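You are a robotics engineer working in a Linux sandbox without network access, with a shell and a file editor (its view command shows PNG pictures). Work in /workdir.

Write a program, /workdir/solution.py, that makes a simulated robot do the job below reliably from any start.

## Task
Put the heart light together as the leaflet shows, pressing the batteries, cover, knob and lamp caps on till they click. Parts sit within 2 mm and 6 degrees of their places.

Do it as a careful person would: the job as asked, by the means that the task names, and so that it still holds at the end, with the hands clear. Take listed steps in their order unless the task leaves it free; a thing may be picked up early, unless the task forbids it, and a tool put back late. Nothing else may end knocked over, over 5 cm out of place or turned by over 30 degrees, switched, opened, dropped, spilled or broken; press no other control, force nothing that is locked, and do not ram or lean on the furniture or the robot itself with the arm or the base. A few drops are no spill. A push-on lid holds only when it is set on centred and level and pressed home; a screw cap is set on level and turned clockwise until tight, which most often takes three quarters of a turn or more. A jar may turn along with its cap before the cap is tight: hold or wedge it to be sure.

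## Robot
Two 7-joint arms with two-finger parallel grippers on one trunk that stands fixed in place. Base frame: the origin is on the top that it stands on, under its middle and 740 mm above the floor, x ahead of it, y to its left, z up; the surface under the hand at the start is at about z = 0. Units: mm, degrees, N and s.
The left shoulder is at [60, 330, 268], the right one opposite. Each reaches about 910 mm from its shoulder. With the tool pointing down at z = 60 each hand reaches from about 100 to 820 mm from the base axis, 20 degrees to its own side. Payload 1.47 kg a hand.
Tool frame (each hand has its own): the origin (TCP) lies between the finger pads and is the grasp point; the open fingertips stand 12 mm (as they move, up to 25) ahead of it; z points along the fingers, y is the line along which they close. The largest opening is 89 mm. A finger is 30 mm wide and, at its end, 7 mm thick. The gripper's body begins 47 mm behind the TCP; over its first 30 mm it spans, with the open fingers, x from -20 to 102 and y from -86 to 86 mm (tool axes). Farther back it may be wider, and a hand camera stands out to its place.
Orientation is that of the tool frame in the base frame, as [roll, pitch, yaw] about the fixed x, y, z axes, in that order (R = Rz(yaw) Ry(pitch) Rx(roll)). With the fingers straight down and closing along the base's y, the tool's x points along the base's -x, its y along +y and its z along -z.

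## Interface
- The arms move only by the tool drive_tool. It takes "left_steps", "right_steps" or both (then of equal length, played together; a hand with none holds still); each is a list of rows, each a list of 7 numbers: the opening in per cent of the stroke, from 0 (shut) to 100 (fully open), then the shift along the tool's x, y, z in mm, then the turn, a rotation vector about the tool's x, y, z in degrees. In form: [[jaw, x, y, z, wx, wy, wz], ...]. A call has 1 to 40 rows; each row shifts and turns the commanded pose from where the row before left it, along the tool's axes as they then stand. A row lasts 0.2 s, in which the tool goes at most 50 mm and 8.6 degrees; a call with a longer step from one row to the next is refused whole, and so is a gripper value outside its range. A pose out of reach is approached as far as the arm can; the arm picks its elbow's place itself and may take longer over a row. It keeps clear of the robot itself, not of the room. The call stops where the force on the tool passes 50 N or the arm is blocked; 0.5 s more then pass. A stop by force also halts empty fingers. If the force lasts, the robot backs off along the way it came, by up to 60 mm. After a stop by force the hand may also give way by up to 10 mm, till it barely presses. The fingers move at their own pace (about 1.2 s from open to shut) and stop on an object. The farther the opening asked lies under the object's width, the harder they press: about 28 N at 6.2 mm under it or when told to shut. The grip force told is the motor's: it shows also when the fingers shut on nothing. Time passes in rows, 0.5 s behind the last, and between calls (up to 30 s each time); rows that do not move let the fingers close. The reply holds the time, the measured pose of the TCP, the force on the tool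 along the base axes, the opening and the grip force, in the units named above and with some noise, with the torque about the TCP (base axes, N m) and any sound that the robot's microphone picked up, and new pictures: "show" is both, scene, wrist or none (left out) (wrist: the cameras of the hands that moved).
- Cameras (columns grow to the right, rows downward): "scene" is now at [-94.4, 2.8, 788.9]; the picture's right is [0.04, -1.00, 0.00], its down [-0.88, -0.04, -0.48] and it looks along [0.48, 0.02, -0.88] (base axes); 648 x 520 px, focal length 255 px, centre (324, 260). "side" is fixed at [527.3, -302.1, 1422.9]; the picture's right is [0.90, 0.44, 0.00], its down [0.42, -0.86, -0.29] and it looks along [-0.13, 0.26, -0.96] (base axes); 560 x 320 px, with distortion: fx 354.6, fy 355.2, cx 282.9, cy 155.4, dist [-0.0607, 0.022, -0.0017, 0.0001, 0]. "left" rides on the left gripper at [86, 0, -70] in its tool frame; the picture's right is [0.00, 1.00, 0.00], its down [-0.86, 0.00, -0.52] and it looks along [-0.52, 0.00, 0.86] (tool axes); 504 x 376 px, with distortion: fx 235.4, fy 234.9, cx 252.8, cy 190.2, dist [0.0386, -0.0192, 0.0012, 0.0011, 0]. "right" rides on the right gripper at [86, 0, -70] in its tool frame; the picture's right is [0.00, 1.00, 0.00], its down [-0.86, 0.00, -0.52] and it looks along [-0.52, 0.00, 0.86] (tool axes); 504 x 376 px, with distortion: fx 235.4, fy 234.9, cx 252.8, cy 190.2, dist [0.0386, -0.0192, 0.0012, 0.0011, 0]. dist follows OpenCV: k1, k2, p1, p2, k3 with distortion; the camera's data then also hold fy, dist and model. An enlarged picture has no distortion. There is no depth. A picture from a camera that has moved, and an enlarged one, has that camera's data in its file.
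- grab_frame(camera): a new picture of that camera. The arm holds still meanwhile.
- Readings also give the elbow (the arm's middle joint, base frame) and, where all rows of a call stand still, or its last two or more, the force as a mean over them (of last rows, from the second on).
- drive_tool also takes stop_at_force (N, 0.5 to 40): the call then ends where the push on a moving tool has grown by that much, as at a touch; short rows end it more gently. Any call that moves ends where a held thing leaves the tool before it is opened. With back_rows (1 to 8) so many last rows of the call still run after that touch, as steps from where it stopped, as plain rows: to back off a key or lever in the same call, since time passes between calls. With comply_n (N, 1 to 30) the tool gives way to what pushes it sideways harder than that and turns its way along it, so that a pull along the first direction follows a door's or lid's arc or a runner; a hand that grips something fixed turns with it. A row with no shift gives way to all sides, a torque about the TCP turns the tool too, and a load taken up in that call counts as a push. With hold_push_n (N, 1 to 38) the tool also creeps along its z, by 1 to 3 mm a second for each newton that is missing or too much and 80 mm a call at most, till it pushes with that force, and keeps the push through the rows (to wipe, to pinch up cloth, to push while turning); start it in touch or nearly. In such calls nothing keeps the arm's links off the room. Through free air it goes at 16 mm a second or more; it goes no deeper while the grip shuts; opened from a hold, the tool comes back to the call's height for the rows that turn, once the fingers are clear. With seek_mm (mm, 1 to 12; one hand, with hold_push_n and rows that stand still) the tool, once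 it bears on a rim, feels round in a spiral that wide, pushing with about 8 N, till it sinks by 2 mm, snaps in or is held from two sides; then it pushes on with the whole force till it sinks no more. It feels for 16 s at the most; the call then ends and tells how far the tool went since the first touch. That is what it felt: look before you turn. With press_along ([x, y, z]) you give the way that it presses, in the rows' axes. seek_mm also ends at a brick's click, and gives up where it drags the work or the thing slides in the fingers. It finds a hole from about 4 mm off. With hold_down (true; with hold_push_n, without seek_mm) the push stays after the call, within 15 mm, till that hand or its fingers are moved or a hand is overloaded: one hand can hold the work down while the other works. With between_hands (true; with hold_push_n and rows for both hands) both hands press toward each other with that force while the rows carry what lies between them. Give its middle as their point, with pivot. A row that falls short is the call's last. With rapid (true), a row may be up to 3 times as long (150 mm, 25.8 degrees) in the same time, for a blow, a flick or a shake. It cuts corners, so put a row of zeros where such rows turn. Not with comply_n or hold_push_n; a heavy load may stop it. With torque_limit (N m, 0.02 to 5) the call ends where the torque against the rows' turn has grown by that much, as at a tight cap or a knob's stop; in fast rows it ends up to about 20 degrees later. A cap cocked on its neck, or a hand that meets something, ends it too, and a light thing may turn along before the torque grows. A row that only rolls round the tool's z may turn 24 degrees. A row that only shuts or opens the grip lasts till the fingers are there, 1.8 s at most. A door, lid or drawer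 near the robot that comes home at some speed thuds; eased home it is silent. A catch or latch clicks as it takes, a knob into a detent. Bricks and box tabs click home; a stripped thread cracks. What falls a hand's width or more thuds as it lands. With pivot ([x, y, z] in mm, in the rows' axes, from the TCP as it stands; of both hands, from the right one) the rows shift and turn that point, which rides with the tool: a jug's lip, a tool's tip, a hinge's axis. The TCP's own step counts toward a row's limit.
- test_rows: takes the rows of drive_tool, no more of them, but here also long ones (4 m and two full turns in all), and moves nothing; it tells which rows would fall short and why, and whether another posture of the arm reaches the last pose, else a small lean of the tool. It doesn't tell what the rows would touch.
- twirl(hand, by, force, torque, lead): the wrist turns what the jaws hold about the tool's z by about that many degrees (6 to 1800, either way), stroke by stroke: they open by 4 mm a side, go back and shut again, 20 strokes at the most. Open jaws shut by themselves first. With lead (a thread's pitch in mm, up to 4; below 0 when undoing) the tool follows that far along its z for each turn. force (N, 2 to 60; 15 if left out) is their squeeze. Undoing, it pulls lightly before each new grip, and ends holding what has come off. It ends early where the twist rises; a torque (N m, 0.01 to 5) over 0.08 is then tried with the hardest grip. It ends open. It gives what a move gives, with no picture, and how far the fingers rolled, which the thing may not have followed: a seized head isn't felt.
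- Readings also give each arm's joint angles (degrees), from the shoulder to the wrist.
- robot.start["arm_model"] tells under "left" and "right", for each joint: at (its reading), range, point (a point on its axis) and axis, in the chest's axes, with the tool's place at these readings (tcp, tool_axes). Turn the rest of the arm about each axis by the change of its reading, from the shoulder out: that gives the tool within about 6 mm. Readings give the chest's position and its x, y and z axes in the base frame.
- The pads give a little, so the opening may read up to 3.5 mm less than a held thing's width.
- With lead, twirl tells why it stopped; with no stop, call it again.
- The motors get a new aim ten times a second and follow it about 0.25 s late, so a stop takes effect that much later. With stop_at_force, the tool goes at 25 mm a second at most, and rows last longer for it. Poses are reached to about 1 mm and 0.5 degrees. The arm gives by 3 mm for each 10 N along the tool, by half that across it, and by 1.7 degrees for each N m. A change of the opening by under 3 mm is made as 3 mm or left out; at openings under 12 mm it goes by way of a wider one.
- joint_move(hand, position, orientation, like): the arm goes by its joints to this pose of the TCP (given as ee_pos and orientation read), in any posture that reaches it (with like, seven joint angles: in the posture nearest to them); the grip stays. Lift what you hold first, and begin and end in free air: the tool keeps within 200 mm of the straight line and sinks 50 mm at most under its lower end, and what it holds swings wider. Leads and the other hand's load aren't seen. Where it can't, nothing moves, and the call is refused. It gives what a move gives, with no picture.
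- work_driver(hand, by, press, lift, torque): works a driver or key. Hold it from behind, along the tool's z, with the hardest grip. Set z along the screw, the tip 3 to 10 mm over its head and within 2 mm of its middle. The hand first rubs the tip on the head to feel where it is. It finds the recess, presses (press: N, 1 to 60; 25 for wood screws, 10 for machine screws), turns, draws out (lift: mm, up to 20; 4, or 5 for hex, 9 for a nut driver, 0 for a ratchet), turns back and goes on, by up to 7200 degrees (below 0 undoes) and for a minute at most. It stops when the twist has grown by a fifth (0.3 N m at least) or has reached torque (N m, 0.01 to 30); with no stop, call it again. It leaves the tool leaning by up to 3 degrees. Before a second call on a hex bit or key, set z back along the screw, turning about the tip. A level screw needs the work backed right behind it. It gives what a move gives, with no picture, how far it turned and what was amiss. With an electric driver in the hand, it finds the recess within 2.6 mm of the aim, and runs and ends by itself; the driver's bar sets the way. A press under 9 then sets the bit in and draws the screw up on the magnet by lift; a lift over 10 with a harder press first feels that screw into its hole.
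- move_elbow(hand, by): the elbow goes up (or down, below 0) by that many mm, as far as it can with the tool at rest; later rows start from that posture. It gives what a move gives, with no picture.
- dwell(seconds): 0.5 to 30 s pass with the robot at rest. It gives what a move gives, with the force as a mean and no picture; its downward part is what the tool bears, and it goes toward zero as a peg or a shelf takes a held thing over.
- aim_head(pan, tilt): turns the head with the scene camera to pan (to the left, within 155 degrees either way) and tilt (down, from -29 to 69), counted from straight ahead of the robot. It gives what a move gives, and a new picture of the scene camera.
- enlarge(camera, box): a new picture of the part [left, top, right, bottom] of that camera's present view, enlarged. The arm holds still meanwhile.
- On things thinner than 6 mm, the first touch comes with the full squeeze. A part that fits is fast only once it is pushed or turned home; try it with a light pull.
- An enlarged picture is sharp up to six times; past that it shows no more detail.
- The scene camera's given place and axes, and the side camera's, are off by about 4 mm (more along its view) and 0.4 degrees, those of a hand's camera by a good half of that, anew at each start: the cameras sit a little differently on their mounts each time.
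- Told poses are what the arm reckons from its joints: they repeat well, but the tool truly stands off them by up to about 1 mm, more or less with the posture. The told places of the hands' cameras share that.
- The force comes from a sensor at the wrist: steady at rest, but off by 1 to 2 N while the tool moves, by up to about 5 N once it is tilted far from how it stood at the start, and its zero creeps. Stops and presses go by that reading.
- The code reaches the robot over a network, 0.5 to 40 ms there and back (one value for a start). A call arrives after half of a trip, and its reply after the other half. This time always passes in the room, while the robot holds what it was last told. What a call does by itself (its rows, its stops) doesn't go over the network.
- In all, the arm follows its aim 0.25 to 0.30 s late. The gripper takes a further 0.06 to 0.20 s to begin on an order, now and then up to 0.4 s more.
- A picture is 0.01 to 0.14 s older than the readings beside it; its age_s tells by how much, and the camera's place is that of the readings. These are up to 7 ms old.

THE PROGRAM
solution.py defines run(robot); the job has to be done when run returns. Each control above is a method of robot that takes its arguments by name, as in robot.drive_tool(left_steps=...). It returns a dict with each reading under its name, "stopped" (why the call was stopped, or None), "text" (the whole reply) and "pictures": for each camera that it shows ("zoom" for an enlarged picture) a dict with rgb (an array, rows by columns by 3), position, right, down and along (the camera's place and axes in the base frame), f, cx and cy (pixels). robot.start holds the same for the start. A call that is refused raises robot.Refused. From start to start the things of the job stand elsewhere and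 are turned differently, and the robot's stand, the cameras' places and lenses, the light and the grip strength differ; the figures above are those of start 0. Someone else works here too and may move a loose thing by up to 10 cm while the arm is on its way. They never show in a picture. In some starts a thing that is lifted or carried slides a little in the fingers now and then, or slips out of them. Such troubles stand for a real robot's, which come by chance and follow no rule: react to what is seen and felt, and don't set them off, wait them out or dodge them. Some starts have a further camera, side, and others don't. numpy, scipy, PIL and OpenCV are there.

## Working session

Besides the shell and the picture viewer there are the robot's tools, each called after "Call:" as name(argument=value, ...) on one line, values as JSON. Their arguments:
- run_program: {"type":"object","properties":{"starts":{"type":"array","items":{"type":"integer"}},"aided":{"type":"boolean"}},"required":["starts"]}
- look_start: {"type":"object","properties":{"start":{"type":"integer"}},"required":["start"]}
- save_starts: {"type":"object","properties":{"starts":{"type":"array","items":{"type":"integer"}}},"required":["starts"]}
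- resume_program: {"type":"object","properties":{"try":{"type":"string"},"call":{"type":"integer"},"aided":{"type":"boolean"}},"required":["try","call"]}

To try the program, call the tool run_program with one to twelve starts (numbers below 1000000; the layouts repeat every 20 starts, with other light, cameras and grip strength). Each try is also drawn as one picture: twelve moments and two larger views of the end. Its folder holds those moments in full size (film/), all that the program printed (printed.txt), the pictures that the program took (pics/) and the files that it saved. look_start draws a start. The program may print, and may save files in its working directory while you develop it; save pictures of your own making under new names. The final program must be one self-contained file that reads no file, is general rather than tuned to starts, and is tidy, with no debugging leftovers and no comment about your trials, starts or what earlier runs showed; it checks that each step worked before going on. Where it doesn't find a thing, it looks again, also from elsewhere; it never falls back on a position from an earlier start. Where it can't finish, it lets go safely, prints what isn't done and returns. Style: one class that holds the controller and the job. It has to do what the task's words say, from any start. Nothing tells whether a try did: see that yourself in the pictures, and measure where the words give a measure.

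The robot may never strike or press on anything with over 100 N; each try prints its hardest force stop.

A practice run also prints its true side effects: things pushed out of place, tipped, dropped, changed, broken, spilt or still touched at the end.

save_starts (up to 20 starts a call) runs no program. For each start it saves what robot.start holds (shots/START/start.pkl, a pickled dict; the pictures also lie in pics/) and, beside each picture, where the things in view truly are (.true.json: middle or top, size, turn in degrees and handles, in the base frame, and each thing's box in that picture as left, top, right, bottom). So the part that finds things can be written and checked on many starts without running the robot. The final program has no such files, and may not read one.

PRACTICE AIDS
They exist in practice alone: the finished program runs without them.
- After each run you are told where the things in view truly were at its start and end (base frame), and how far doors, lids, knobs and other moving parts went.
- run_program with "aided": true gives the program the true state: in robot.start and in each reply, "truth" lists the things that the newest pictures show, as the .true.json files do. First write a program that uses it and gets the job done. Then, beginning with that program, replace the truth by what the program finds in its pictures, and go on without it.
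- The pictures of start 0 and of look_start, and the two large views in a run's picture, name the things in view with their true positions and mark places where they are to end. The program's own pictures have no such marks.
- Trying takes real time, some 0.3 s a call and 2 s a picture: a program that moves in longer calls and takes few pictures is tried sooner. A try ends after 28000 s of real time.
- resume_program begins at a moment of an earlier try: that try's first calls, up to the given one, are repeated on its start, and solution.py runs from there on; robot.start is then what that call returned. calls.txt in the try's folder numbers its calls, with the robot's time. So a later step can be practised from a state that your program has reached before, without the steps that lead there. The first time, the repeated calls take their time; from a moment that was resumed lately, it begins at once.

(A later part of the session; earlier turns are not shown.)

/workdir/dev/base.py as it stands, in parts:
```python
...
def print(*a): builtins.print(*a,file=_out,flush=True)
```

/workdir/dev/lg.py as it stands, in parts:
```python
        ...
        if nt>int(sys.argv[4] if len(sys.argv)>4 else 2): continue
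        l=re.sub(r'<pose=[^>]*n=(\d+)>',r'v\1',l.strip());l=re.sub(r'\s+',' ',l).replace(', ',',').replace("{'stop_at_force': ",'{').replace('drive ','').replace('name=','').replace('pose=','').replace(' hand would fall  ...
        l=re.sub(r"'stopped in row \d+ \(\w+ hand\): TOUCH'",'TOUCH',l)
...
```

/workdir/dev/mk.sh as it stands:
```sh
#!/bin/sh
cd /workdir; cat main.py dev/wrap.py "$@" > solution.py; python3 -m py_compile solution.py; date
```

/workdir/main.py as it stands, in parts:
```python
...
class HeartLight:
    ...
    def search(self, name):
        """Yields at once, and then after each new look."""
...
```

View /workdir/v/a.png

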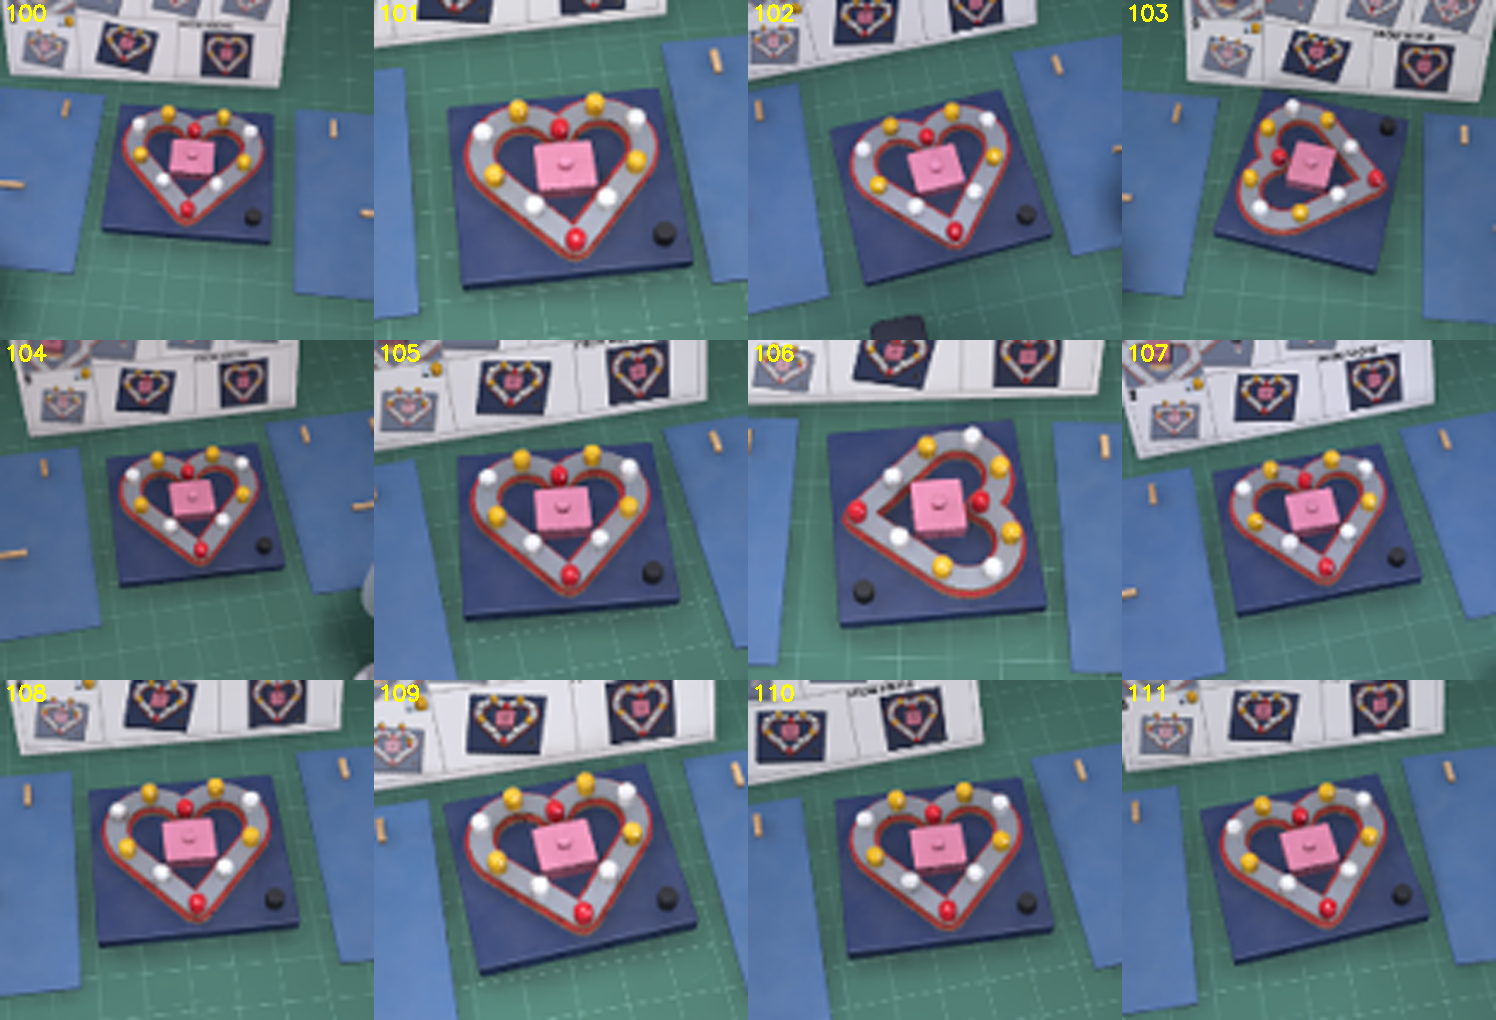

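Call:
run_program(starts=[101,105,106,1026], aided=true)

```text
start 101: the program ran to its end; ended at 850 s after 633 calls; force stops 0; side effects: none; picture: runs/028_start101/film.png
truly, at the start (base frame, mm): lamp board middle [354.0, -84.0, 21.0], turned -90.0 degrees; red card heart middle [419.0, 185.0, 17.0], turned -90.0 degrees; silver card heart middle [418.0, -325.0, 17.0], turned -90.0 degrees; orange battery middle [369.0, 312.0, 11.0], turned 1.0 degrees; orange battery middle [243.0, 411.0, 5.0], turned -140.0 degrees; pink battery cover middle [373.0, -507.0, 21.0], turned -136.0 degrees; black knob middle [468.0, -494.0, 14.0], turned -95.0 degrees; red lamp cap middle [274.0, 174.0, 16.0], turned 151.0 degrees; red lamp cap middle [286.0, -505.0, 16.0], turned 146.0 degrees; white lamp cap middle [269.0, -381.0, 16.0], turned 41.0 degrees; white lamp cap middle [234.0, -430.0, 16.0], turned 162.0 degrees; white lamp cap middle [265.0, 280.0, 16.0], turned -90.0 degrees; white lamp cap middle [136.0, 105.0, 10.0], turned -13.0 degrees; yellow lamp cap middle [443.0, 327.0, 16.0], turned 3.0 degrees; yellow lamp cap middle [290.0, -440.0, 16.0], turned 84.0 degrees; yellow lamp cap middle [124.0, 175.0, 10.0], turned -131.0 degrees
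truly, at the end (base frame, mm): lamp board middle [354.0, -83.0, 21.0], turned -90.0 degrees; red card heart middle [353.0, -83.0, 25.0], turned -90.0 degrees; silver card heart middle [353.0, -84.0, 30.0], turned -90.0 degrees; orange battery middle [373.0, -83.0, 31.0], turned -90.0 degrees; orange battery middle [347.0, -83.0, 31.0], turned -90.0 degrees; pink battery cover middle [360.0, -83.0, 37.0], turned -90.0 degrees; black knob middle [276.0, -171.0, 33.0], turned -35.0 degrees; red lamp cap middle [276.0, -83.0, 43.0], turned 131.0 degrees; red lamp cap middle [404.0, -83.0, 43.0], turned 166.0 degrees; white lamp cap middle [316.0, -47.0, 43.0], turned -179.0 degrees; white lamp cap middle [406.0, -4.0, 43.0], turned -54.0 degrees; white lamp cap middle [406.0, -162.0, 43.0], turned -130.0 degrees; white lamp cap middle [316.0, -119.0, 43.0], turned -73.0 degrees; yellow lamp cap middle [356.0, -11.0, 43.0], turned -40.0 degrees; yellow lamp cap middle [430.0, -123.0, 43.0], turned 144.0 degrees; yellow lamp cap middle [430.0, -43.0, 43.0], turned -124.0 degrees
white cap: it is not where it was seen; looking again.
white cap: the fingers met something on their way down; looking again.
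white cap: the fingers met something on their way down; looking again.
The heart light is put together.

start 105: the program ran to its end; ended at 852 s after 635 calls; force stops 0; side effects: none; picture: runs/028_start105/film.png
truly, at the start (base frame, mm): lamp board middle [408.0, -118.0, 21.0], turned -96.0 degrees; red card heart middle [427.0, 140.0, 17.0], turned -88.0 degrees; silver card heart middle [418.0, -375.0, 17.0], turned -90.0 degrees; orange battery middle [478.0, 276.0, 11.0], turned 54.0 degrees; orange battery middle [479.0, 340.0, 10.0], turned 66.0 degrees; pink battery cover middle [350.0, -564.0, 21.0], turned 72.0 degrees; black knob middle [513.0, -541.0, 14.0], turned -146.0 degrees; red lamp cap middle [257.0, 152.0, 16.0], turned 89.0 degrees; red lamp cap middle [424.0, -520.0, 16.0], turned -106.0 degrees; white lamp cap middle [272.0, -323.0, 16.0], turned -79.0 degrees; white lamp cap middle [241.0, -473.0, 16.0], turned 93.0 degrees; white lamp cap middle [219.0, 223.0, 10.0], turned -137.0 degrees; white lamp cap middle [185.0, 105.0, 10.0], turned -89.0 degrees; yellow lamp cap middle [235.0, 283.0, 16.0], turned 142.0 degrees; yellow lamp cap middle [292.0, -439.0, 16.0], turned -176.0 degrees; yellow lamp cap middle [169.0, 45.0, 10.0], turned 161.0 degrees
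truly, at the end (base frame, mm): lamp board middle [408.0, -118.0, 21.0], turned -96.0 degrees; red card heart middle [406.0, -117.0, 25.0], turned -96.0 degrees; silver card heart middle [407.0, -118.0, 30.0], turned -96.0 degrees; orange battery middle [426.0, -120.0, 31.0], turned -96.0 degrees; orange battery middle [401.0, -117.0, 31.0], turned -96.0 degrees; pink battery cover middle [414.0, -118.0, 37.0], turned 84.0 degrees; black knob middle [321.0, -197.0, 33.0], turned -86.0 degrees; red lamp cap middle [330.0, -110.0, 43.0], turned 70.0 degrees; red lamp cap middle [457.0, -123.0, 43.0], turned -106.0 degrees; white lamp cap middle [366.0, -150.0, 43.0], turned -99.0 degrees; white lamp cap middle [451.0, -202.0, 43.0], turned 153.0 degrees; white lamp cap middle [467.0, -45.0, 43.0], turned 107.0 degrees; white lamp cap middle [373.0, -78.0, 43.0], turned -67.0 degrees; yellow lamp cap middle [487.0, -86.0, 43.0], turned 102.0 degrees; yellow lamp cap middle [479.0, -166.0, 43.0], turned -116.0 degrees; yellow lamp cap middle [417.0, -46.0, 43.0], turned 113.0 degrees
knob: it is not where it was seen; looking again.
knob: it is not where it was seen; looking again.
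knob: it is not where it was seen; looking again.
knob: it is not where it was seen; looking again.
knob: it is not where it was seen; looking again.
The heart light is put together.

start 106: the program ran to its end; ended at 1122 s after 849 calls; force stops 0; side effects: none; picture: runs/028_start106/film.png
truly, at the start (base frame, mm): lamp board middle [345.0, -27.0, 21.0], turned -174.0 degrees; red card heart middle [369.0, 235.0, 17.0], turned -90.0 degrees; silver card heart middle [368.0, -275.0, 17.0], turned -90.0 degrees; orange battery middle [343.0, 415.0, 11.0], turned 156.0 degrees; orange battery middle [238.0, 465.0, 5.0], turned -48.0 degrees; pink battery cover middle [295.0, -427.0, 21.0], turned -90.0 degrees; black knob middle [394.0, -451.0, 14.0], turned -60.0 degrees; red lamp cap middle [229.0, 180.0, 16.0], turned 174.0 degrees; red lamp cap middle [231.0, -451.0, 16.0], turned -76.0 degrees; white lamp cap middle [237.0, -216.0, 16.0], turned -49.0 degrees; white lamp cap middle [215.0, -370.0, 16.0], turned -90.0 degrees; white lamp cap middle [214.0, 347.0, 16.0], turned -111.0 degrees; white lamp cap middle [185.0, 270.0, 16.0], turned 40.0 degrees; yellow lamp cap middle [258.0, 407.0, 16.0], turned -62.0 degrees; yellow lamp cap middle [215.0, -315.0, 16.0], turned -90.0 degrees; yellow lamp cap middle [37.0, 201.0, 10.0], turned -48.0 degrees
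truly, at the end (base frame, mm): lamp board middle [345.0, -27.0, 21.0], turned -174.0 degrees; red card heart middle [345.0, -26.0, 25.0], turned -174.0 degrees; silver card heart middle [345.0, -26.0, 30.0], turned -174.0 degrees; orange battery middle [347.0, -46.0, 31.0], turned -173.0 degrees; orange battery middle [345.0, -20.0, 31.0], turned -174.0 degrees; pink battery cover middle [346.0, -33.0, 37.0], turned 7.0 degrees; black knob middle [249.0, 41.0, 33.0], turned 40.0 degrees; red lamp cap middle [337.0, 50.0, 43.0], turned 154.0 degrees; red lamp cap middle [351.0, -77.0, 43.0], turned 23.0 degrees; white lamp cap middle [305.0, 7.0, 43.0], turned 10.0 degrees; white lamp cap middle [273.0, -88.0, 43.0], turned -89.0 degrees; white lamp cap middle [430.0, -70.0, 43.0], turned -171.0 degrees; white lamp cap middle [377.0, 15.0, 43.0], turned 119.0 degrees; yellow lamp cap middle [314.0, -107.0, 43.0], turned -143.0 degrees; yellow lamp cap middle [274.0, -37.0, 43.0], turned -90.0 degrees; yellow lamp cap middle [417.0, -21.0, 43.0], turned -42.0 degrees
cover: it slipped out of the fingers; looking again.
The heart light is put together.

start 1026: the program ran to its end; ended at 1052 s after 859 calls; force stops 0; side effects: none; picture: runs/028_start1026/film.png
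truly, at the start (base frame, mm): lamp board middle [345.0, -27.0, 21.0], turned -174.0 degrees; red card heart middle [369.0, 235.0, 17.0], turned -90.0 degrees; silver card heart middle [368.0, -275.0, 17.0], turned -90.0 degrees; orange battery middle [343.0, 415.0, 11.0], turned 156.0 degrees; orange battery middle [238.0, 465.0, 5.0], turned -48.0 degrees; pink battery cover middle [295.0, -427.0, 21.0], turned -90.0 degrees; black knob middle [394.0, -451.0, 14.0], turned -60.0 degrees; red lamp cap middle [229.0, 180.0, 16.0], turned 174.0 degrees; red lamp cap middle [231.0, -451.0, 16.0], turned -76.0 degrees; white lamp cap middle [237.0, -216.0, 16.0], turned -49.0 degrees; white lamp cap middle [215.0, -370.0, 16.0], turned -90.0 degrees; white lamp cap middle [214.0, 347.0, 16.0], turned -111.0 degrees; white lamp cap middle [185.0, 270.0, 16.0], turned 40.0 degrees; yellow lamp cap middle [258.0, 407.0, 16.0], turned -62.0 degrees; yellow lamp cap middle [215.0, -315.0, 16.0], turned -90.0 degrees; yellow lamp cap middle [37.0, 201.0, 10.0], turned -48.0 degrees
truly, at the end (base frame, mm): lamp board middle [345.0, -27.0, 21.0], turned -174.0 degrees; red card heart middle [345.0, -25.0, 25.0], turned -174.0 degrees; silver card heart middle [345.0, -26.0, 30.0], turned -174.0 degrees; orange battery middle [348.0, -46.0, 31.0], turned -174.0 degrees; orange battery middle [345.0, -20.0, 31.0], turned -174.0 degrees; pink battery cover middle [346.0, -33.0, 37.0], turned 6.0 degrees; black knob middle [249.0, 41.0, 33.0], turned 20.0 degrees; red lamp cap middle [337.0, 50.0, 43.0], turned 168.0 degrees; red lamp cap middle [351.0, -77.0, 43.0], turned 24.0 degrees; white lamp cap middle [430.0, -70.0, 43.0], turned -54.0 degrees; white lamp cap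 middle [273.0, -87.0, 43.0], turned -88.0 degrees; white lamp cap middle [377.0, 15.0, 43.0], turned -150.0 degrees; white lamp cap middle [305.0, 7.0, 43.0], turned 52.0 degrees; yellow lamp cap middle [417.0, -21.0, 43.0], turned -122.0 degrees; yellow lamp cap middle [274.0, -37.0, 43.0], turned -70.0 degrees; yellow lamp cap middle [394.0, -98.0, 43.0], turned -60.0 degrees
red cap: it is not where it was seen; looking again.
white cap: it is not where it was seen; looking again.
The heart light is put together.
```

```bash
cd /workdir; S='s/\[<pose.*>\] ->/->/; s/<name=[a-z]* cap //; s/> \[[-0-9., ]*\] ->/ ->/'; grep -B9 " ! pick the fingers met" runs/028_start101/out.txt | grep -v "loose\|take_stock" | sed "$S" | cut -c1-210; echo ======; grep -B4 " ! measure_part" runs/028_start105/out.txt | grep -v "drive\|choose\|loose"| sed "$S" | cut -c1-130;  grep "find knob" runs/028_start105/out.txt | cut -c1-100
```

```text
 * measure_part pose=[ 234.3  -429.79   16.  ] h63.4 t0.0> -> <pose=[ 234.3  -429.79   15.76] h0.0 t0.0 score=1.00>
 * choose_grasp pose=[ 234.3  -429.79   16.  ] h63.4 t0.0> [-78.54, 51.55, 42.70] 4 -> <tool=[ 234.3  -429.79   34.98] h-11.6 t180.0 direct=True cost=1.17 hand=right>
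      #392 544.0 drive r  [234.7, -429.7, 74.5] [180.0, 0.1, -11.5] F [-0.6, -0.6, 0.0] w 36.7 0.2 q [-37, -45, 11, 180, 12, 44, -25] 
 * measure_part pose=[ 234.05 -430.02   16.  ] h63.4 t0.0> -> <pose=[ 234.05 -430.02   15.14] h0.0 t0.0 score=0.99>
 * choose_grasp pose=[ 234.05 -430.02   16.  ] h63.4 t0.0> [-78.54, 51.55, 42.70] 0 -> <tool=[ 234.05 -430.02   34.98] h-11.6 t180.0 direct=True cost=1.17 hand=right>
      #395 545.5 drive r {'stop_at_force': 6} [233.9, -430.7, 60.9] [180.0, 0.1, -11.4] F [-0.5, -0.3, 0.0] w 36.7 0.1 q [-41, -41, 19, 181, 19, 40, -30] 
      #396 548.3 drive r {'stop_at_force': 5} [234.1, -430.4, 57.6] [180.0, 0.0, -11.4] F [-0.6, -0.1, -0.1] w 36.7 0.1 q [-44, -41, 23, 181, 24, 40, -33] 
 ! pick the fingers met something on their way down
--
 * measure_part pose=[ 234.35 -429.9    16.  ] h63.4 t0.0> -> <pose=[ 234.35 -429.9    15.83] h0.0 t0.0 score=1.00>
 * choose_grasp pose=[ 234.35 -429.9    16.  ] h63.4 t0.0> [-78.54, 51.55, 42.70] 4 -> <tool=[ 234.35 -429.9    34.98] h-11.6 t180.0 direct=True cost=1.17 hand=right>
      #407 557.4 drive r  [234.9, -429.5, 74.5] [-179.9, -0.1, -11.7] F [-0.7, -0.4, 0.2] w 36.7 0.1 q [-42, -46, 19, 180, 20, 46, -30] 
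 * measure_part pose=[ 234.32 -429.96   16.  ] h63.4 t0.0> -> <pose=[ 234.32 -429.96   15.54] h0.0 t0.0 score=0.98>
 * choose_grasp pose=[ 234.32 -429.96   16.  ] h63.4 t0.0> [-78.54, 51.55, 42.70] 0 -> <tool=[ 234.32 -429.96   34.98] h-11.6 t180.0 direct=True cost=1.17 hand=right>
      #410 559.0 drive r {'stop_at_force': 6} [233.8, -429.7, 60.6] [-179.9, 0.0, -11.7] F [-0.2, -0.5, -0.1] w 36.7 0.1 q [-42, -42, 20, 181, 21, 40, -31] 
      #411 561.7 drive r {'stop_at_force': 5} [234.7, -429.7, 58.7] [-179.9, -0.1, -11.7] F [-0.5, -0.1, 0.0] w 36.7 0.0 q [-43, -41, 23, 181, 24, 40, -33] 
 ! pick the fingers met something on their way down
======
 * take_stock <pose=[428.52 328.06 181.57] h-64.7 t149.0 n=177> knob -> None
 ! measure_part it is not where it was seen
--
 * take_stock <pose=[348.88  53.76 180.96] h169.9 t148.8 n=195> knob -> None
 ! measure_part it is not where it was seen
--
 * take_stock <pose=[349.27  53.77 180.47] h170.0 t149.2 n=213> knob -> None
 ! measure_part it is not where it was seen
--
 * measure_part <name=knob pose=[ 269.55 -321.89    8.  ] h63.4 t0.0> -> <pose=[ 269.55 -321.89    7.96] h0.0 t0.0 score=0.83>
 ! measure_part it is not where it was seen
--
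 * take_stock <pose=[ 407.94 -306.78  177.61] h-34.8 t148.6 n=262> knob -> None
 ! measure_part it is not where it was seen
 * find knob [88, -77.80, 32.70] -> <name=knob pose=[349.84 291.33  14.  ] h180.0 t0.0>
 * find knob [88, -77.80, 32.70] -> <name=knob pose=[364.16 139.7   14.  ] h90.0 t0.0>
 * find knob [88, -77.80, 32.70] -> <name=knob pose=[364.61 139.67  14.  ] h90.0 t0.0>
 * find knob [88, -77.80, 32.70] -> <name=knob pose=[ 277.47 -314.65   14.  ] h45.0 t0.0>
 * find knob [88, -77.80, 32.70] -> <name=knob pose=[ 358.79 -375.14   14.  ] h90.0 t0.0>
 * find knob [88, -77.80, 32.70] -> <name=knob pose=[ 515.96 -544.69   14.  ] h90.0 t0.0>
```

```bash
cd /workdir && S='s/\[<pose.*>\] ->/->/; s/<name=[a-z]* cap //; s/> \[[-0-9., ]*\] ->/ ->/; s/hand would fall short//'; awk '/find yellow cap.*\[ *1[34][0-9]\.[0-9 ]* -3[78]/{f=1} f{print; n++} /\* pick/{if(f)exit}' runs/028_start106/out.txt | grep -v "loose\|take_stock" | sed "$S" | cut -c1-165 | awk '/ test /{t++; if(t>2) next} !/ test /{if(t>2)print "   ("t" tests)"; t=0} {print}'
```

```text
 * find yellow cap [-39.77, 75.41, 42.70] -> pose=[ 138.65 -379.71   10.  ] h180.0 t0.0>
      #704 947.5 drive l  [348.8, 575.9, 346.7] [179.7, 0.4, 40.3] F [0.0, -0.9, -0.7] w 0.0 19.8 q [-35, -18, -4, 116, -1, 82, 1] 
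 * choose_grasp pose=[ 138.65 -379.71   10.  ] h180.0 t0.0> [-39.77, 75.41, 42.70] 35 -> <tool=[ 148.81 -385.57   25.39] h-30.0 t146.0 direct=False cost=68.37 hand=r
      #707 951.5 drive r  [185.1, -406.0, 87.7] [-151.0, 18.9, 30.0] F [0.7, -1.1, 0.0] w 36.8 0.0 q [-3, -21, -28, 161, -9, 71, -46] 
 * measure_part pose=[ 141.23 -378.75   10.55] h4.4 t133.5> -> <pose=[ 141.23 -378.75   10.04] h178.4 t133.5 score=0.94>
      #710 test right : row 8 (row 8: the arm would meet the robot's body; short by 7.0 mm and 0.0 degrees; another posture of the arm reaches the last pose)
      #711 test right : row 9 (row 9: the arm would meet the robot's body; short by 19.0 mm and 0.0 degrees; another posture of the arm reaches the last pose)
   (4 tests)
      #715 955.7 drive r  [350.8, -574.1, 350.1] [179.9, -0.1, -40.2] F [0.3, -0.7, -0.1] w 36.8 0.1 q [-16, -20, -18, 116, -6, 83, 6] 
      #716 test left : row 18, 19, 20, 21 (row 18: the arm would meet the other arm; short by 27.0 mm and 0.0 degrees; no clear posture reaches the last pose from he
      #717 test right : row 16 (row 16: the arm would meet the robot's body; short by 11.0 mm and 0.0 degrees; another posture of the arm reaches the last pose)
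   (3 tests)
 * choose_grasp pose=[ 141.23 -378.75   10.55] h4.4 t133.5> [-39.77, 75.41, 42.70] 4 -> <tool=[ 158.81 -377.39   25.96] h4.4 t154.0 direct=False cost=151.39 hand=rig
      #720 959.7 drive r  [175.6, -375.4, 62.5] [-179.8, 26.0, 4.3] F [0.4, -0.9, -0.1] w 36.8 0.1 q [-2, -31, -10, 174, -13, 63, -5] 
 * measure_part pose=[ 141.04 -378.87   10.26] h11.2 t160.5> -> <pose=[ 141.04 -378.87    9.93] h176.9 t160.5 score=0.93>
      #722 test right : row 8, 9 (row 8: the arm would meet the robot's body; short by 9.0 mm and 0.0 degrees; another posture of the arm reaches the last pose)
      #723 test right : row 5, 6 (row 5: the arm would meet the robot's body; short by 25.0 mm and 0.0 degrees; another posture of the arm reaches the last pose)
   (5 tests)
      #728 964.2 drive r  [351.0, -573.9, 349.7] [-179.9, 0.1, -39.8] F [0.1, -0.3, 0.0] w 36.8 0.1 q [-16, -20, -19, 116, -6, 83, 6] 
      #729 test left : row 16, 17, 18, 19, 20, 21 (row 16: the arm would meet the other arm; short by 15.0 mm and 3.0 degrees; no clear posture reaches the last pose
      #730 test left : row 19, 20 (row 19: the arm would meet the robot's body; short by 15.0 mm and 0.0 degrees; another posture of the arm reaches the last pose)
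   (3 tests)
 * choose_grasp pose=[ 141.04 -378.87   10.26] h11.2 t160.5> [-39.77, 75.41, 42.70] 0 -> <tool=[ 142.42 -390.46   32.92] h-36.3 t142.5 direct=False cost=169.85 hand=
      #733 968.0 drive r  [151.2, -413.3, 64.7] [-159.9, 32.4, -36.2] F [0.0, -0.8, 0.0] w 36.8 0.1 q [-22, -20, -38, 166, -3, 66, -10] 
 * measure_part pose=[ 140.83 -378.88   10.27] h10.4 t160.9> -> <pose=[ 140.83 -378.88    9.76] h176.2 t160.9 score=0.93>
      #735 test right : row 9 (row 9: the arm would meet the robot's body; short by 9.0 mm and 0.0 degrees; another posture of the arm reaches the last pose)
      #736 test right : row 12, 13 (row 12: the arm would meet the robot's body; short by 24.0 mm and 0.0 degrees; another posture of the arm reaches the last pose)
   (5 tests)
      #741 972.3 drive r  [351.3, -573.9, 350.2] [179.8, 0.1, -40.0] F [0.1, -0.7, 0.0] w 36.8 0.1 q [-16, -20, -19, 115, -6, 83, 6] 
      #742 test left : row 16, 17, 18, 19, 20, 21 (row 16: the arm would meet the other arm; short by 14.0 mm and 3.0 degrees; no clear posture reaches the last pose
      #743 test left : row 19, 20 (row 19: the arm would meet the robot's body; short by 15.0 mm and 0.0 degrees; another posture of the arm reaches the last pose)
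   (8 tests)
 * choose_grasp pose=[ 140.83 -378.88   10.27] h10.4 t160.9> [-39.77, 75.41, 42.70] 0 -> <tool=[ 142.6  -390.65   32.4 ] h-40.3 t149.5 direct=False cost=178.04 hand=
      #751 976.6 drive r  [147.2, -410.3, 66.5] [-161.6, 24.9, -40.1] F [0.0, -0.8, 0.1] w 27.9 0.0 q [-28, -34, -38, 173, -10, 65, -5] 
 * measure_part pose=[ 140.97 -378.93   10.27] h9.7 t161.0> [<pose=[ 288.57 -382.52  118.06] h-70.3 t122.6 n=709>, <pose=[ 282.76 -365.2    86.86] h-85.9 t122.7 n=72
      #753 test right : row 9 (row 9: the arm would meet the robot's body; short by 6.0 mm and 0.0 degrees; another posture of the arm reaches the last pose)
      #754 test right : row 13, 14 (row 13: the arm would meet the robot's body; short by 5.0 mm and 0.0 degrees; another posture of the arm reaches the last pose)
   (5 tests)
      #759 981.2 drive r  [351.4, -574.2, 350.5] [180.0, -0.1, -40.1] F [-0.2, -0.5, -0.1] w 27.9 0.1 q [-16, -20, -19, 115, -6, 83, 6] 
      #760 test left : row 16, 17, 18, 19, 20, 21 (row 16: the arm would meet the other arm; short by 14.0 mm and 3.0 degrees; no clear posture reaches the last pose
      #761 test left : row 19, 20 (row 19: the arm would meet the robot's body; short by 12.0 mm and 0.0 degrees; another posture of the arm reaches the last pose)
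   (3 tests)
 * choose_grasp pose=[ 140.97 -378.93   10.27] h9.7 t161.0> [-39.77, 75.41, 42.70] 0 -> <tool=[ 142.62 -390.7    32.41] h-41.0 t149.6 direct=False cost=178.05 hand=r
      #764 985.2 drive r  [146.3, -410.8, 66.7] [-161.7, 24.8, -41.0] F [0.4, -1.2, 0.2] w 27.9 0.0 q [-29, -35, -38, 173, -10, 65, -4] 
      #765 986.3 drive r {'stop_at_force': 6} [144.9, -403.4, 54.3] [-161.7, 24.8, -41.0] F [0.3, -1.0, 0.3] w 27.9 0.0 q [-29, -33, -38, 175, -10, 62, -5] 
      #766 989.4 drive r {'stop_at_force': 5} [143.2, -391.9, 33.2] [-161.8, 24.8, -41.0] F [0.3, -0.7, 0.8] w 27.9 0.1 q [-28, -29, -40, 178, -10, 55, -6] ['stopped
      #767 991.1 drive r  [142.3, -392.0, 33.3] [-161.8, 24.8, -41.0] F [0.3, -0.5, 0.3] w 20.0 27.6 q [-28, -29, -40, 178, -10, 55, -6] 
      #768 992.5 drive r {'stop_at_force': 6} [142.8, -392.2, 43.2] [-161.8, 24.7, -41.0] F [0.5, -0.9, 0.0] w 20.0 27.5 q [-29, -33, -38, 178, -11, 59, -5] 
      #769 994.5 drive r  [150.6, -432.2, 113.9] [-162.2, 25.0, -41.2] F [0.4, -0.9, -0.3] w 20.0 27.6 q [-30, -39, -34, 166, -8, 76, -3] 
 * pick pose=[ 140.97 -378.93   10.27] h9.7 t161.0 -> True
```

```bash
cd /workdir && cat > dev/seq.py <<'EOF'
import sys,itertools
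L=[l.split() for l in open(sys.argv[1]+'/calls.txt')];lo,hi=int(sys.argv[2]),int(sys.argv[3]);out=[];t0=0
for l in L:
    t=float(l[1]);k=int(l[0])
    if lo<=k<=hi: out.append((k,{'d':'%.1f'%(t-t0) if len(sys.argv)>4 else 'd','t':'t','e':'E','m':'m','j':'J'}[l[3][0]]))
    t0=t
s=[]
for c,g in itertools.groupby(out,key=lambda x:x[1]):
    g=list(g);s.append((c if len(g)==1 else '%sx%d'%(c,len(g)))+('(#%d)'%g[0][0] if c=='E' and len(g)>1 else ''))
print(' '.join(s))
EOF
python3 dev/seq.py runs/027_start106 660 1000; echo; python3 dev/seq.py runs/027_start106 1700 1871; echo; python3 dev/seq.py runs/027_start101 30 625 1 | sed 's/ t / /g'
```

```text
t d m tx38 d m E tx5 d m tx9 d m E tx6 d m tx45 d t d m E t d E tx2 d m Ex2(#788) d t d m E t d m E tx2 d m Ex2(#803) d t d m E t d m E t d m E t d E t d E t d E t d E t d E t d m t d E t d m E t d E t d E t d E t d E t d E t d m Ex2(#861) d t d m E t d m tx2 d m Ex2(#875) tx4 d m tx47 d t d m E t d m tx3 d m Ex2(#943) tx2 d m tx49 d t d

m tx10 d m E tx10 d m tx10 d m E tx11 d m tx9 d m dx5 E tx11 d m dx4 t d J tx3 d Ex2(#1793) t d m tx2 d E t d m tx2 d E t d m tx2 d E t d m tx2 dx6 E t dx5 t d m tx2 d m Ex2(#1841) t d E t dx5 t d Ex2(#1854) dx13 t d m

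t 4.8 Ex2(#32) 2.6 E 6.0 E 1.1 2.8 2.0 1.3 1.2 4.6 Ex2(#48) 1.2 3.7 1.5 1.2 0.8 1.5 2.5 1.8 1.7 1.8x2 0.7 tx3 4.6 m Ex2(#67) 4.6 E tx2 6.2 m E 6.3 m E 1.2 2.8 1.7 1.4x2 E 4.6 2.4 2.2 1.6 1.1 5.4 m tx2 6.4 m Ex2(#101) 2.8 m E 1.4 2.7 1.8 1.4 1.2 4.2 m Ex2(#116) 1.2 3.4 1.5 1.2 0.8 1.5 2.3 1.7 1.8x2 0.8 4.8 m tx2 5.5 Ex2(#135) 2.8 E 1.2 2.8 1.5 1.4 1.0 3.5 Ex2(#148) 1.1 6.2 1.4 1.1 1.8 E 6.0 m tx2 4.2 Ex2(#162) 2.8 E 1.1 2.8 2.1 1.4 1.0 3.4 Ex2(#175) 0.9 6.4 1.3 1.2 1.8 E tx2 4.2 Ex2(#186) 2.4 m E 1.2 2.8 1.7 1.4 1.2 4.8 Ex2(#200) 1.4 4.6 1.7 1.2 0.8 1.6 2.4 1.8 1.7 1.8 1.0 tx8 4.8 m tx2 7.7 Ex2(#226) 7.4 m tx8 7.4 E 2.9 1.9 E 7.2 m tx2 3.6 Ex2(#251) 2.4 E 2.6 2.0 E tx2 3.0 Ex2(#263) 2.2 E 1.2 2.7 1.8 1.4 1.1 4.0 Ex2(#276) 1.1 4.1 1.3 1.2 0.8 1.8 2.3 1.8 1.7 1.8 1.0 tx2 4.0 m Ex2(#293) 2.6 m E 1.2 2.8 1.7 1.4 1.2 4.8 Ex2(#307) 0.9 4.3 1.6 1.2 0.7 1.8 2.3 1.8x3 0.9 tx2 3.6 Ex2(#323) 2.2 E 1.1 2.8 1.8 1.3 1.2 4.0 Ex2(#336) 0.8 4.5 1.5 1.2 0.8 1.8 2.7 1.8 1.7 1.8 1.0 tx2 4.0 Ex2(#352) 2.8 E 1.2 2.7 1.8 1.4 1.1 3.6 Ex2(#365) 1.2 3.4 1.6 1.2 0.7 1.8 2.4 1.7 1.8x2 0.9 tx2 4.0 Ex2(#381) 2.8 E 1.2 2.7 1.0 1.9 E tx2 2.6 Ex2(#396) 2.6 E 1.2 2.8 1.0 2.0 E tx2 1.8 Ex2(#411) 2.6 E 1.2 2.8 1.7 1.4 1.2 4.6 Ex2(#424) 1.1 3.9 1.4 1.2 0.9 1.8 2.3 1.8x2 1.0 tx2 4.6 Ex2(#439) 2.4 E 1.2 2.8 1.8 1.3 1.2 4.6 m Ex2(#453) 1.2 3.8 1.4 1.1 0.8 1.8 2.3 1.8 1.5 1.0 5.0 tx2 4.6 m Ex2(#471) 2.4 E 1.3 2.7 1.8 1.4 1.2 4.0 Ex2(#484) 0.8 4.5 1.5 1.2 0.8 1.8 2.5 1.7 1.8x3 0.9 5.2 m tx2 5.2 Ex2(#504) 2.2 E 1.2 2.8 1.7 1.4 1.2 2.6 Ex2(#517) 1.2 4.3 1.6 1.2 0.7 1.8 2.4 1.8x2 1.7 1.0 tx2 4.8 Ex2(#533) 2.5 E 1.2 2.7 1.8 1.4 1.1 4.2 Ex2(#546) 1.2 4.4 1.5 1.2 0.8 1.8 2.4 1.8x2 1.7 1.1 tx4 4.6 Ex2(#564) 4.0 E 1.2 3.4 1.8 1.4x2 3.8 m Ex2(#578) 1.2 4.6 1.6 1.1 0.8 1.8 2.3 1.8x2 1.7 1.0 5.3 tx2 4.4 Ex2(#596) 2.4 E 1.1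 2.8 1.8 1.4 1.1 4.4 Ex2(#609) 1.4 4.5 1.6 1.2 0.7 1.8 2.6 1.8 1.7 1.8 1.0 0.8 5.6 m
```

```bash
cd /workdir && sed -n 450,468p runs/027_start101/calls.txt | tr '\n' ';'; cat > dev/x_show.py <<'EOF'
def _job(robot):
    print('\n'.join(l[:260] for l in robot.start['text'].split('\n') if not l.startswith(('left','chest','head'))))
EOF
sh dev/mk.sh dev/x_show.py; cat > dev/q6.py <<'EOF'
import glob,re,numpy as np
rows=[]
for f in sorted(glob.glob('/workdir/runs/02[568]_*/out.txt')):
    seq=[]
    for l in open(f):
        if "{'stop_at_force': 3}" in l: seq=[]
        m=re.search(r' F (\[.*?\])',l)
        if m: seq.append(np.linalg.norm(eval(m.group(1))))
        if l.startswith(' * bear_down'): rows.append((max(seq),f[14:-8],np.round(seq).astype(int).tolist()))
rows.sort(reverse=True)
print(len(rows),np.percentile([r[0] for r in rows],[0,25,50,75,95,100]).round())
for r in rows[:6]: print(r[1:])
print(np.percentile([r[2][1] for r in rows],[0,5,50,95,100]))
EOF
python3 dev/q6.py
```

```text
450 623.5 s test_rows;451 628.1 s drive_tool;452 629.4 s move_elbow;453 629.4 s enlarge;454 629.5 s enlarge;455 630.7 s drive_tool;456 634.5 s drive_tool;457 635.9 s drive_tool;458 637.0 s drive_tool;459 637.8 s drive_tool;460 639.6 s drive_tool;461 641.9 s drive_tool;462 643.7 s drive_tool;463 645.2 s drive_tool;464 646.2 s drive_tool;465 646.5 s test_rows;466 651.5 s drive_tool;467 651.5 s test_rows;468 651.5 s test_rows;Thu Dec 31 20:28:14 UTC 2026
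379 [15. 21. 24. 28. 32. 42.]
('025_start89', [1, 18, 42, 0])
('026_start74', [1, 12, 25, 37, 1])
('026_start74', [2, 14, 26, 37, 1])
('026_start1004', [0, 13, 36, 1])
('026_start95', [1, 14, 26, 34, 1])
('025_start99', [1, 13, 26, 34, 1])
[ 4.  6. 12. 16. 20.]
```

```bash
cd /workdir && cp main.py solution.py && ls && wc -l main.py
```

```text
__pycache__
dev
main.py
pics
runs
shots
solution.py
start0
v
1480 main.py
```

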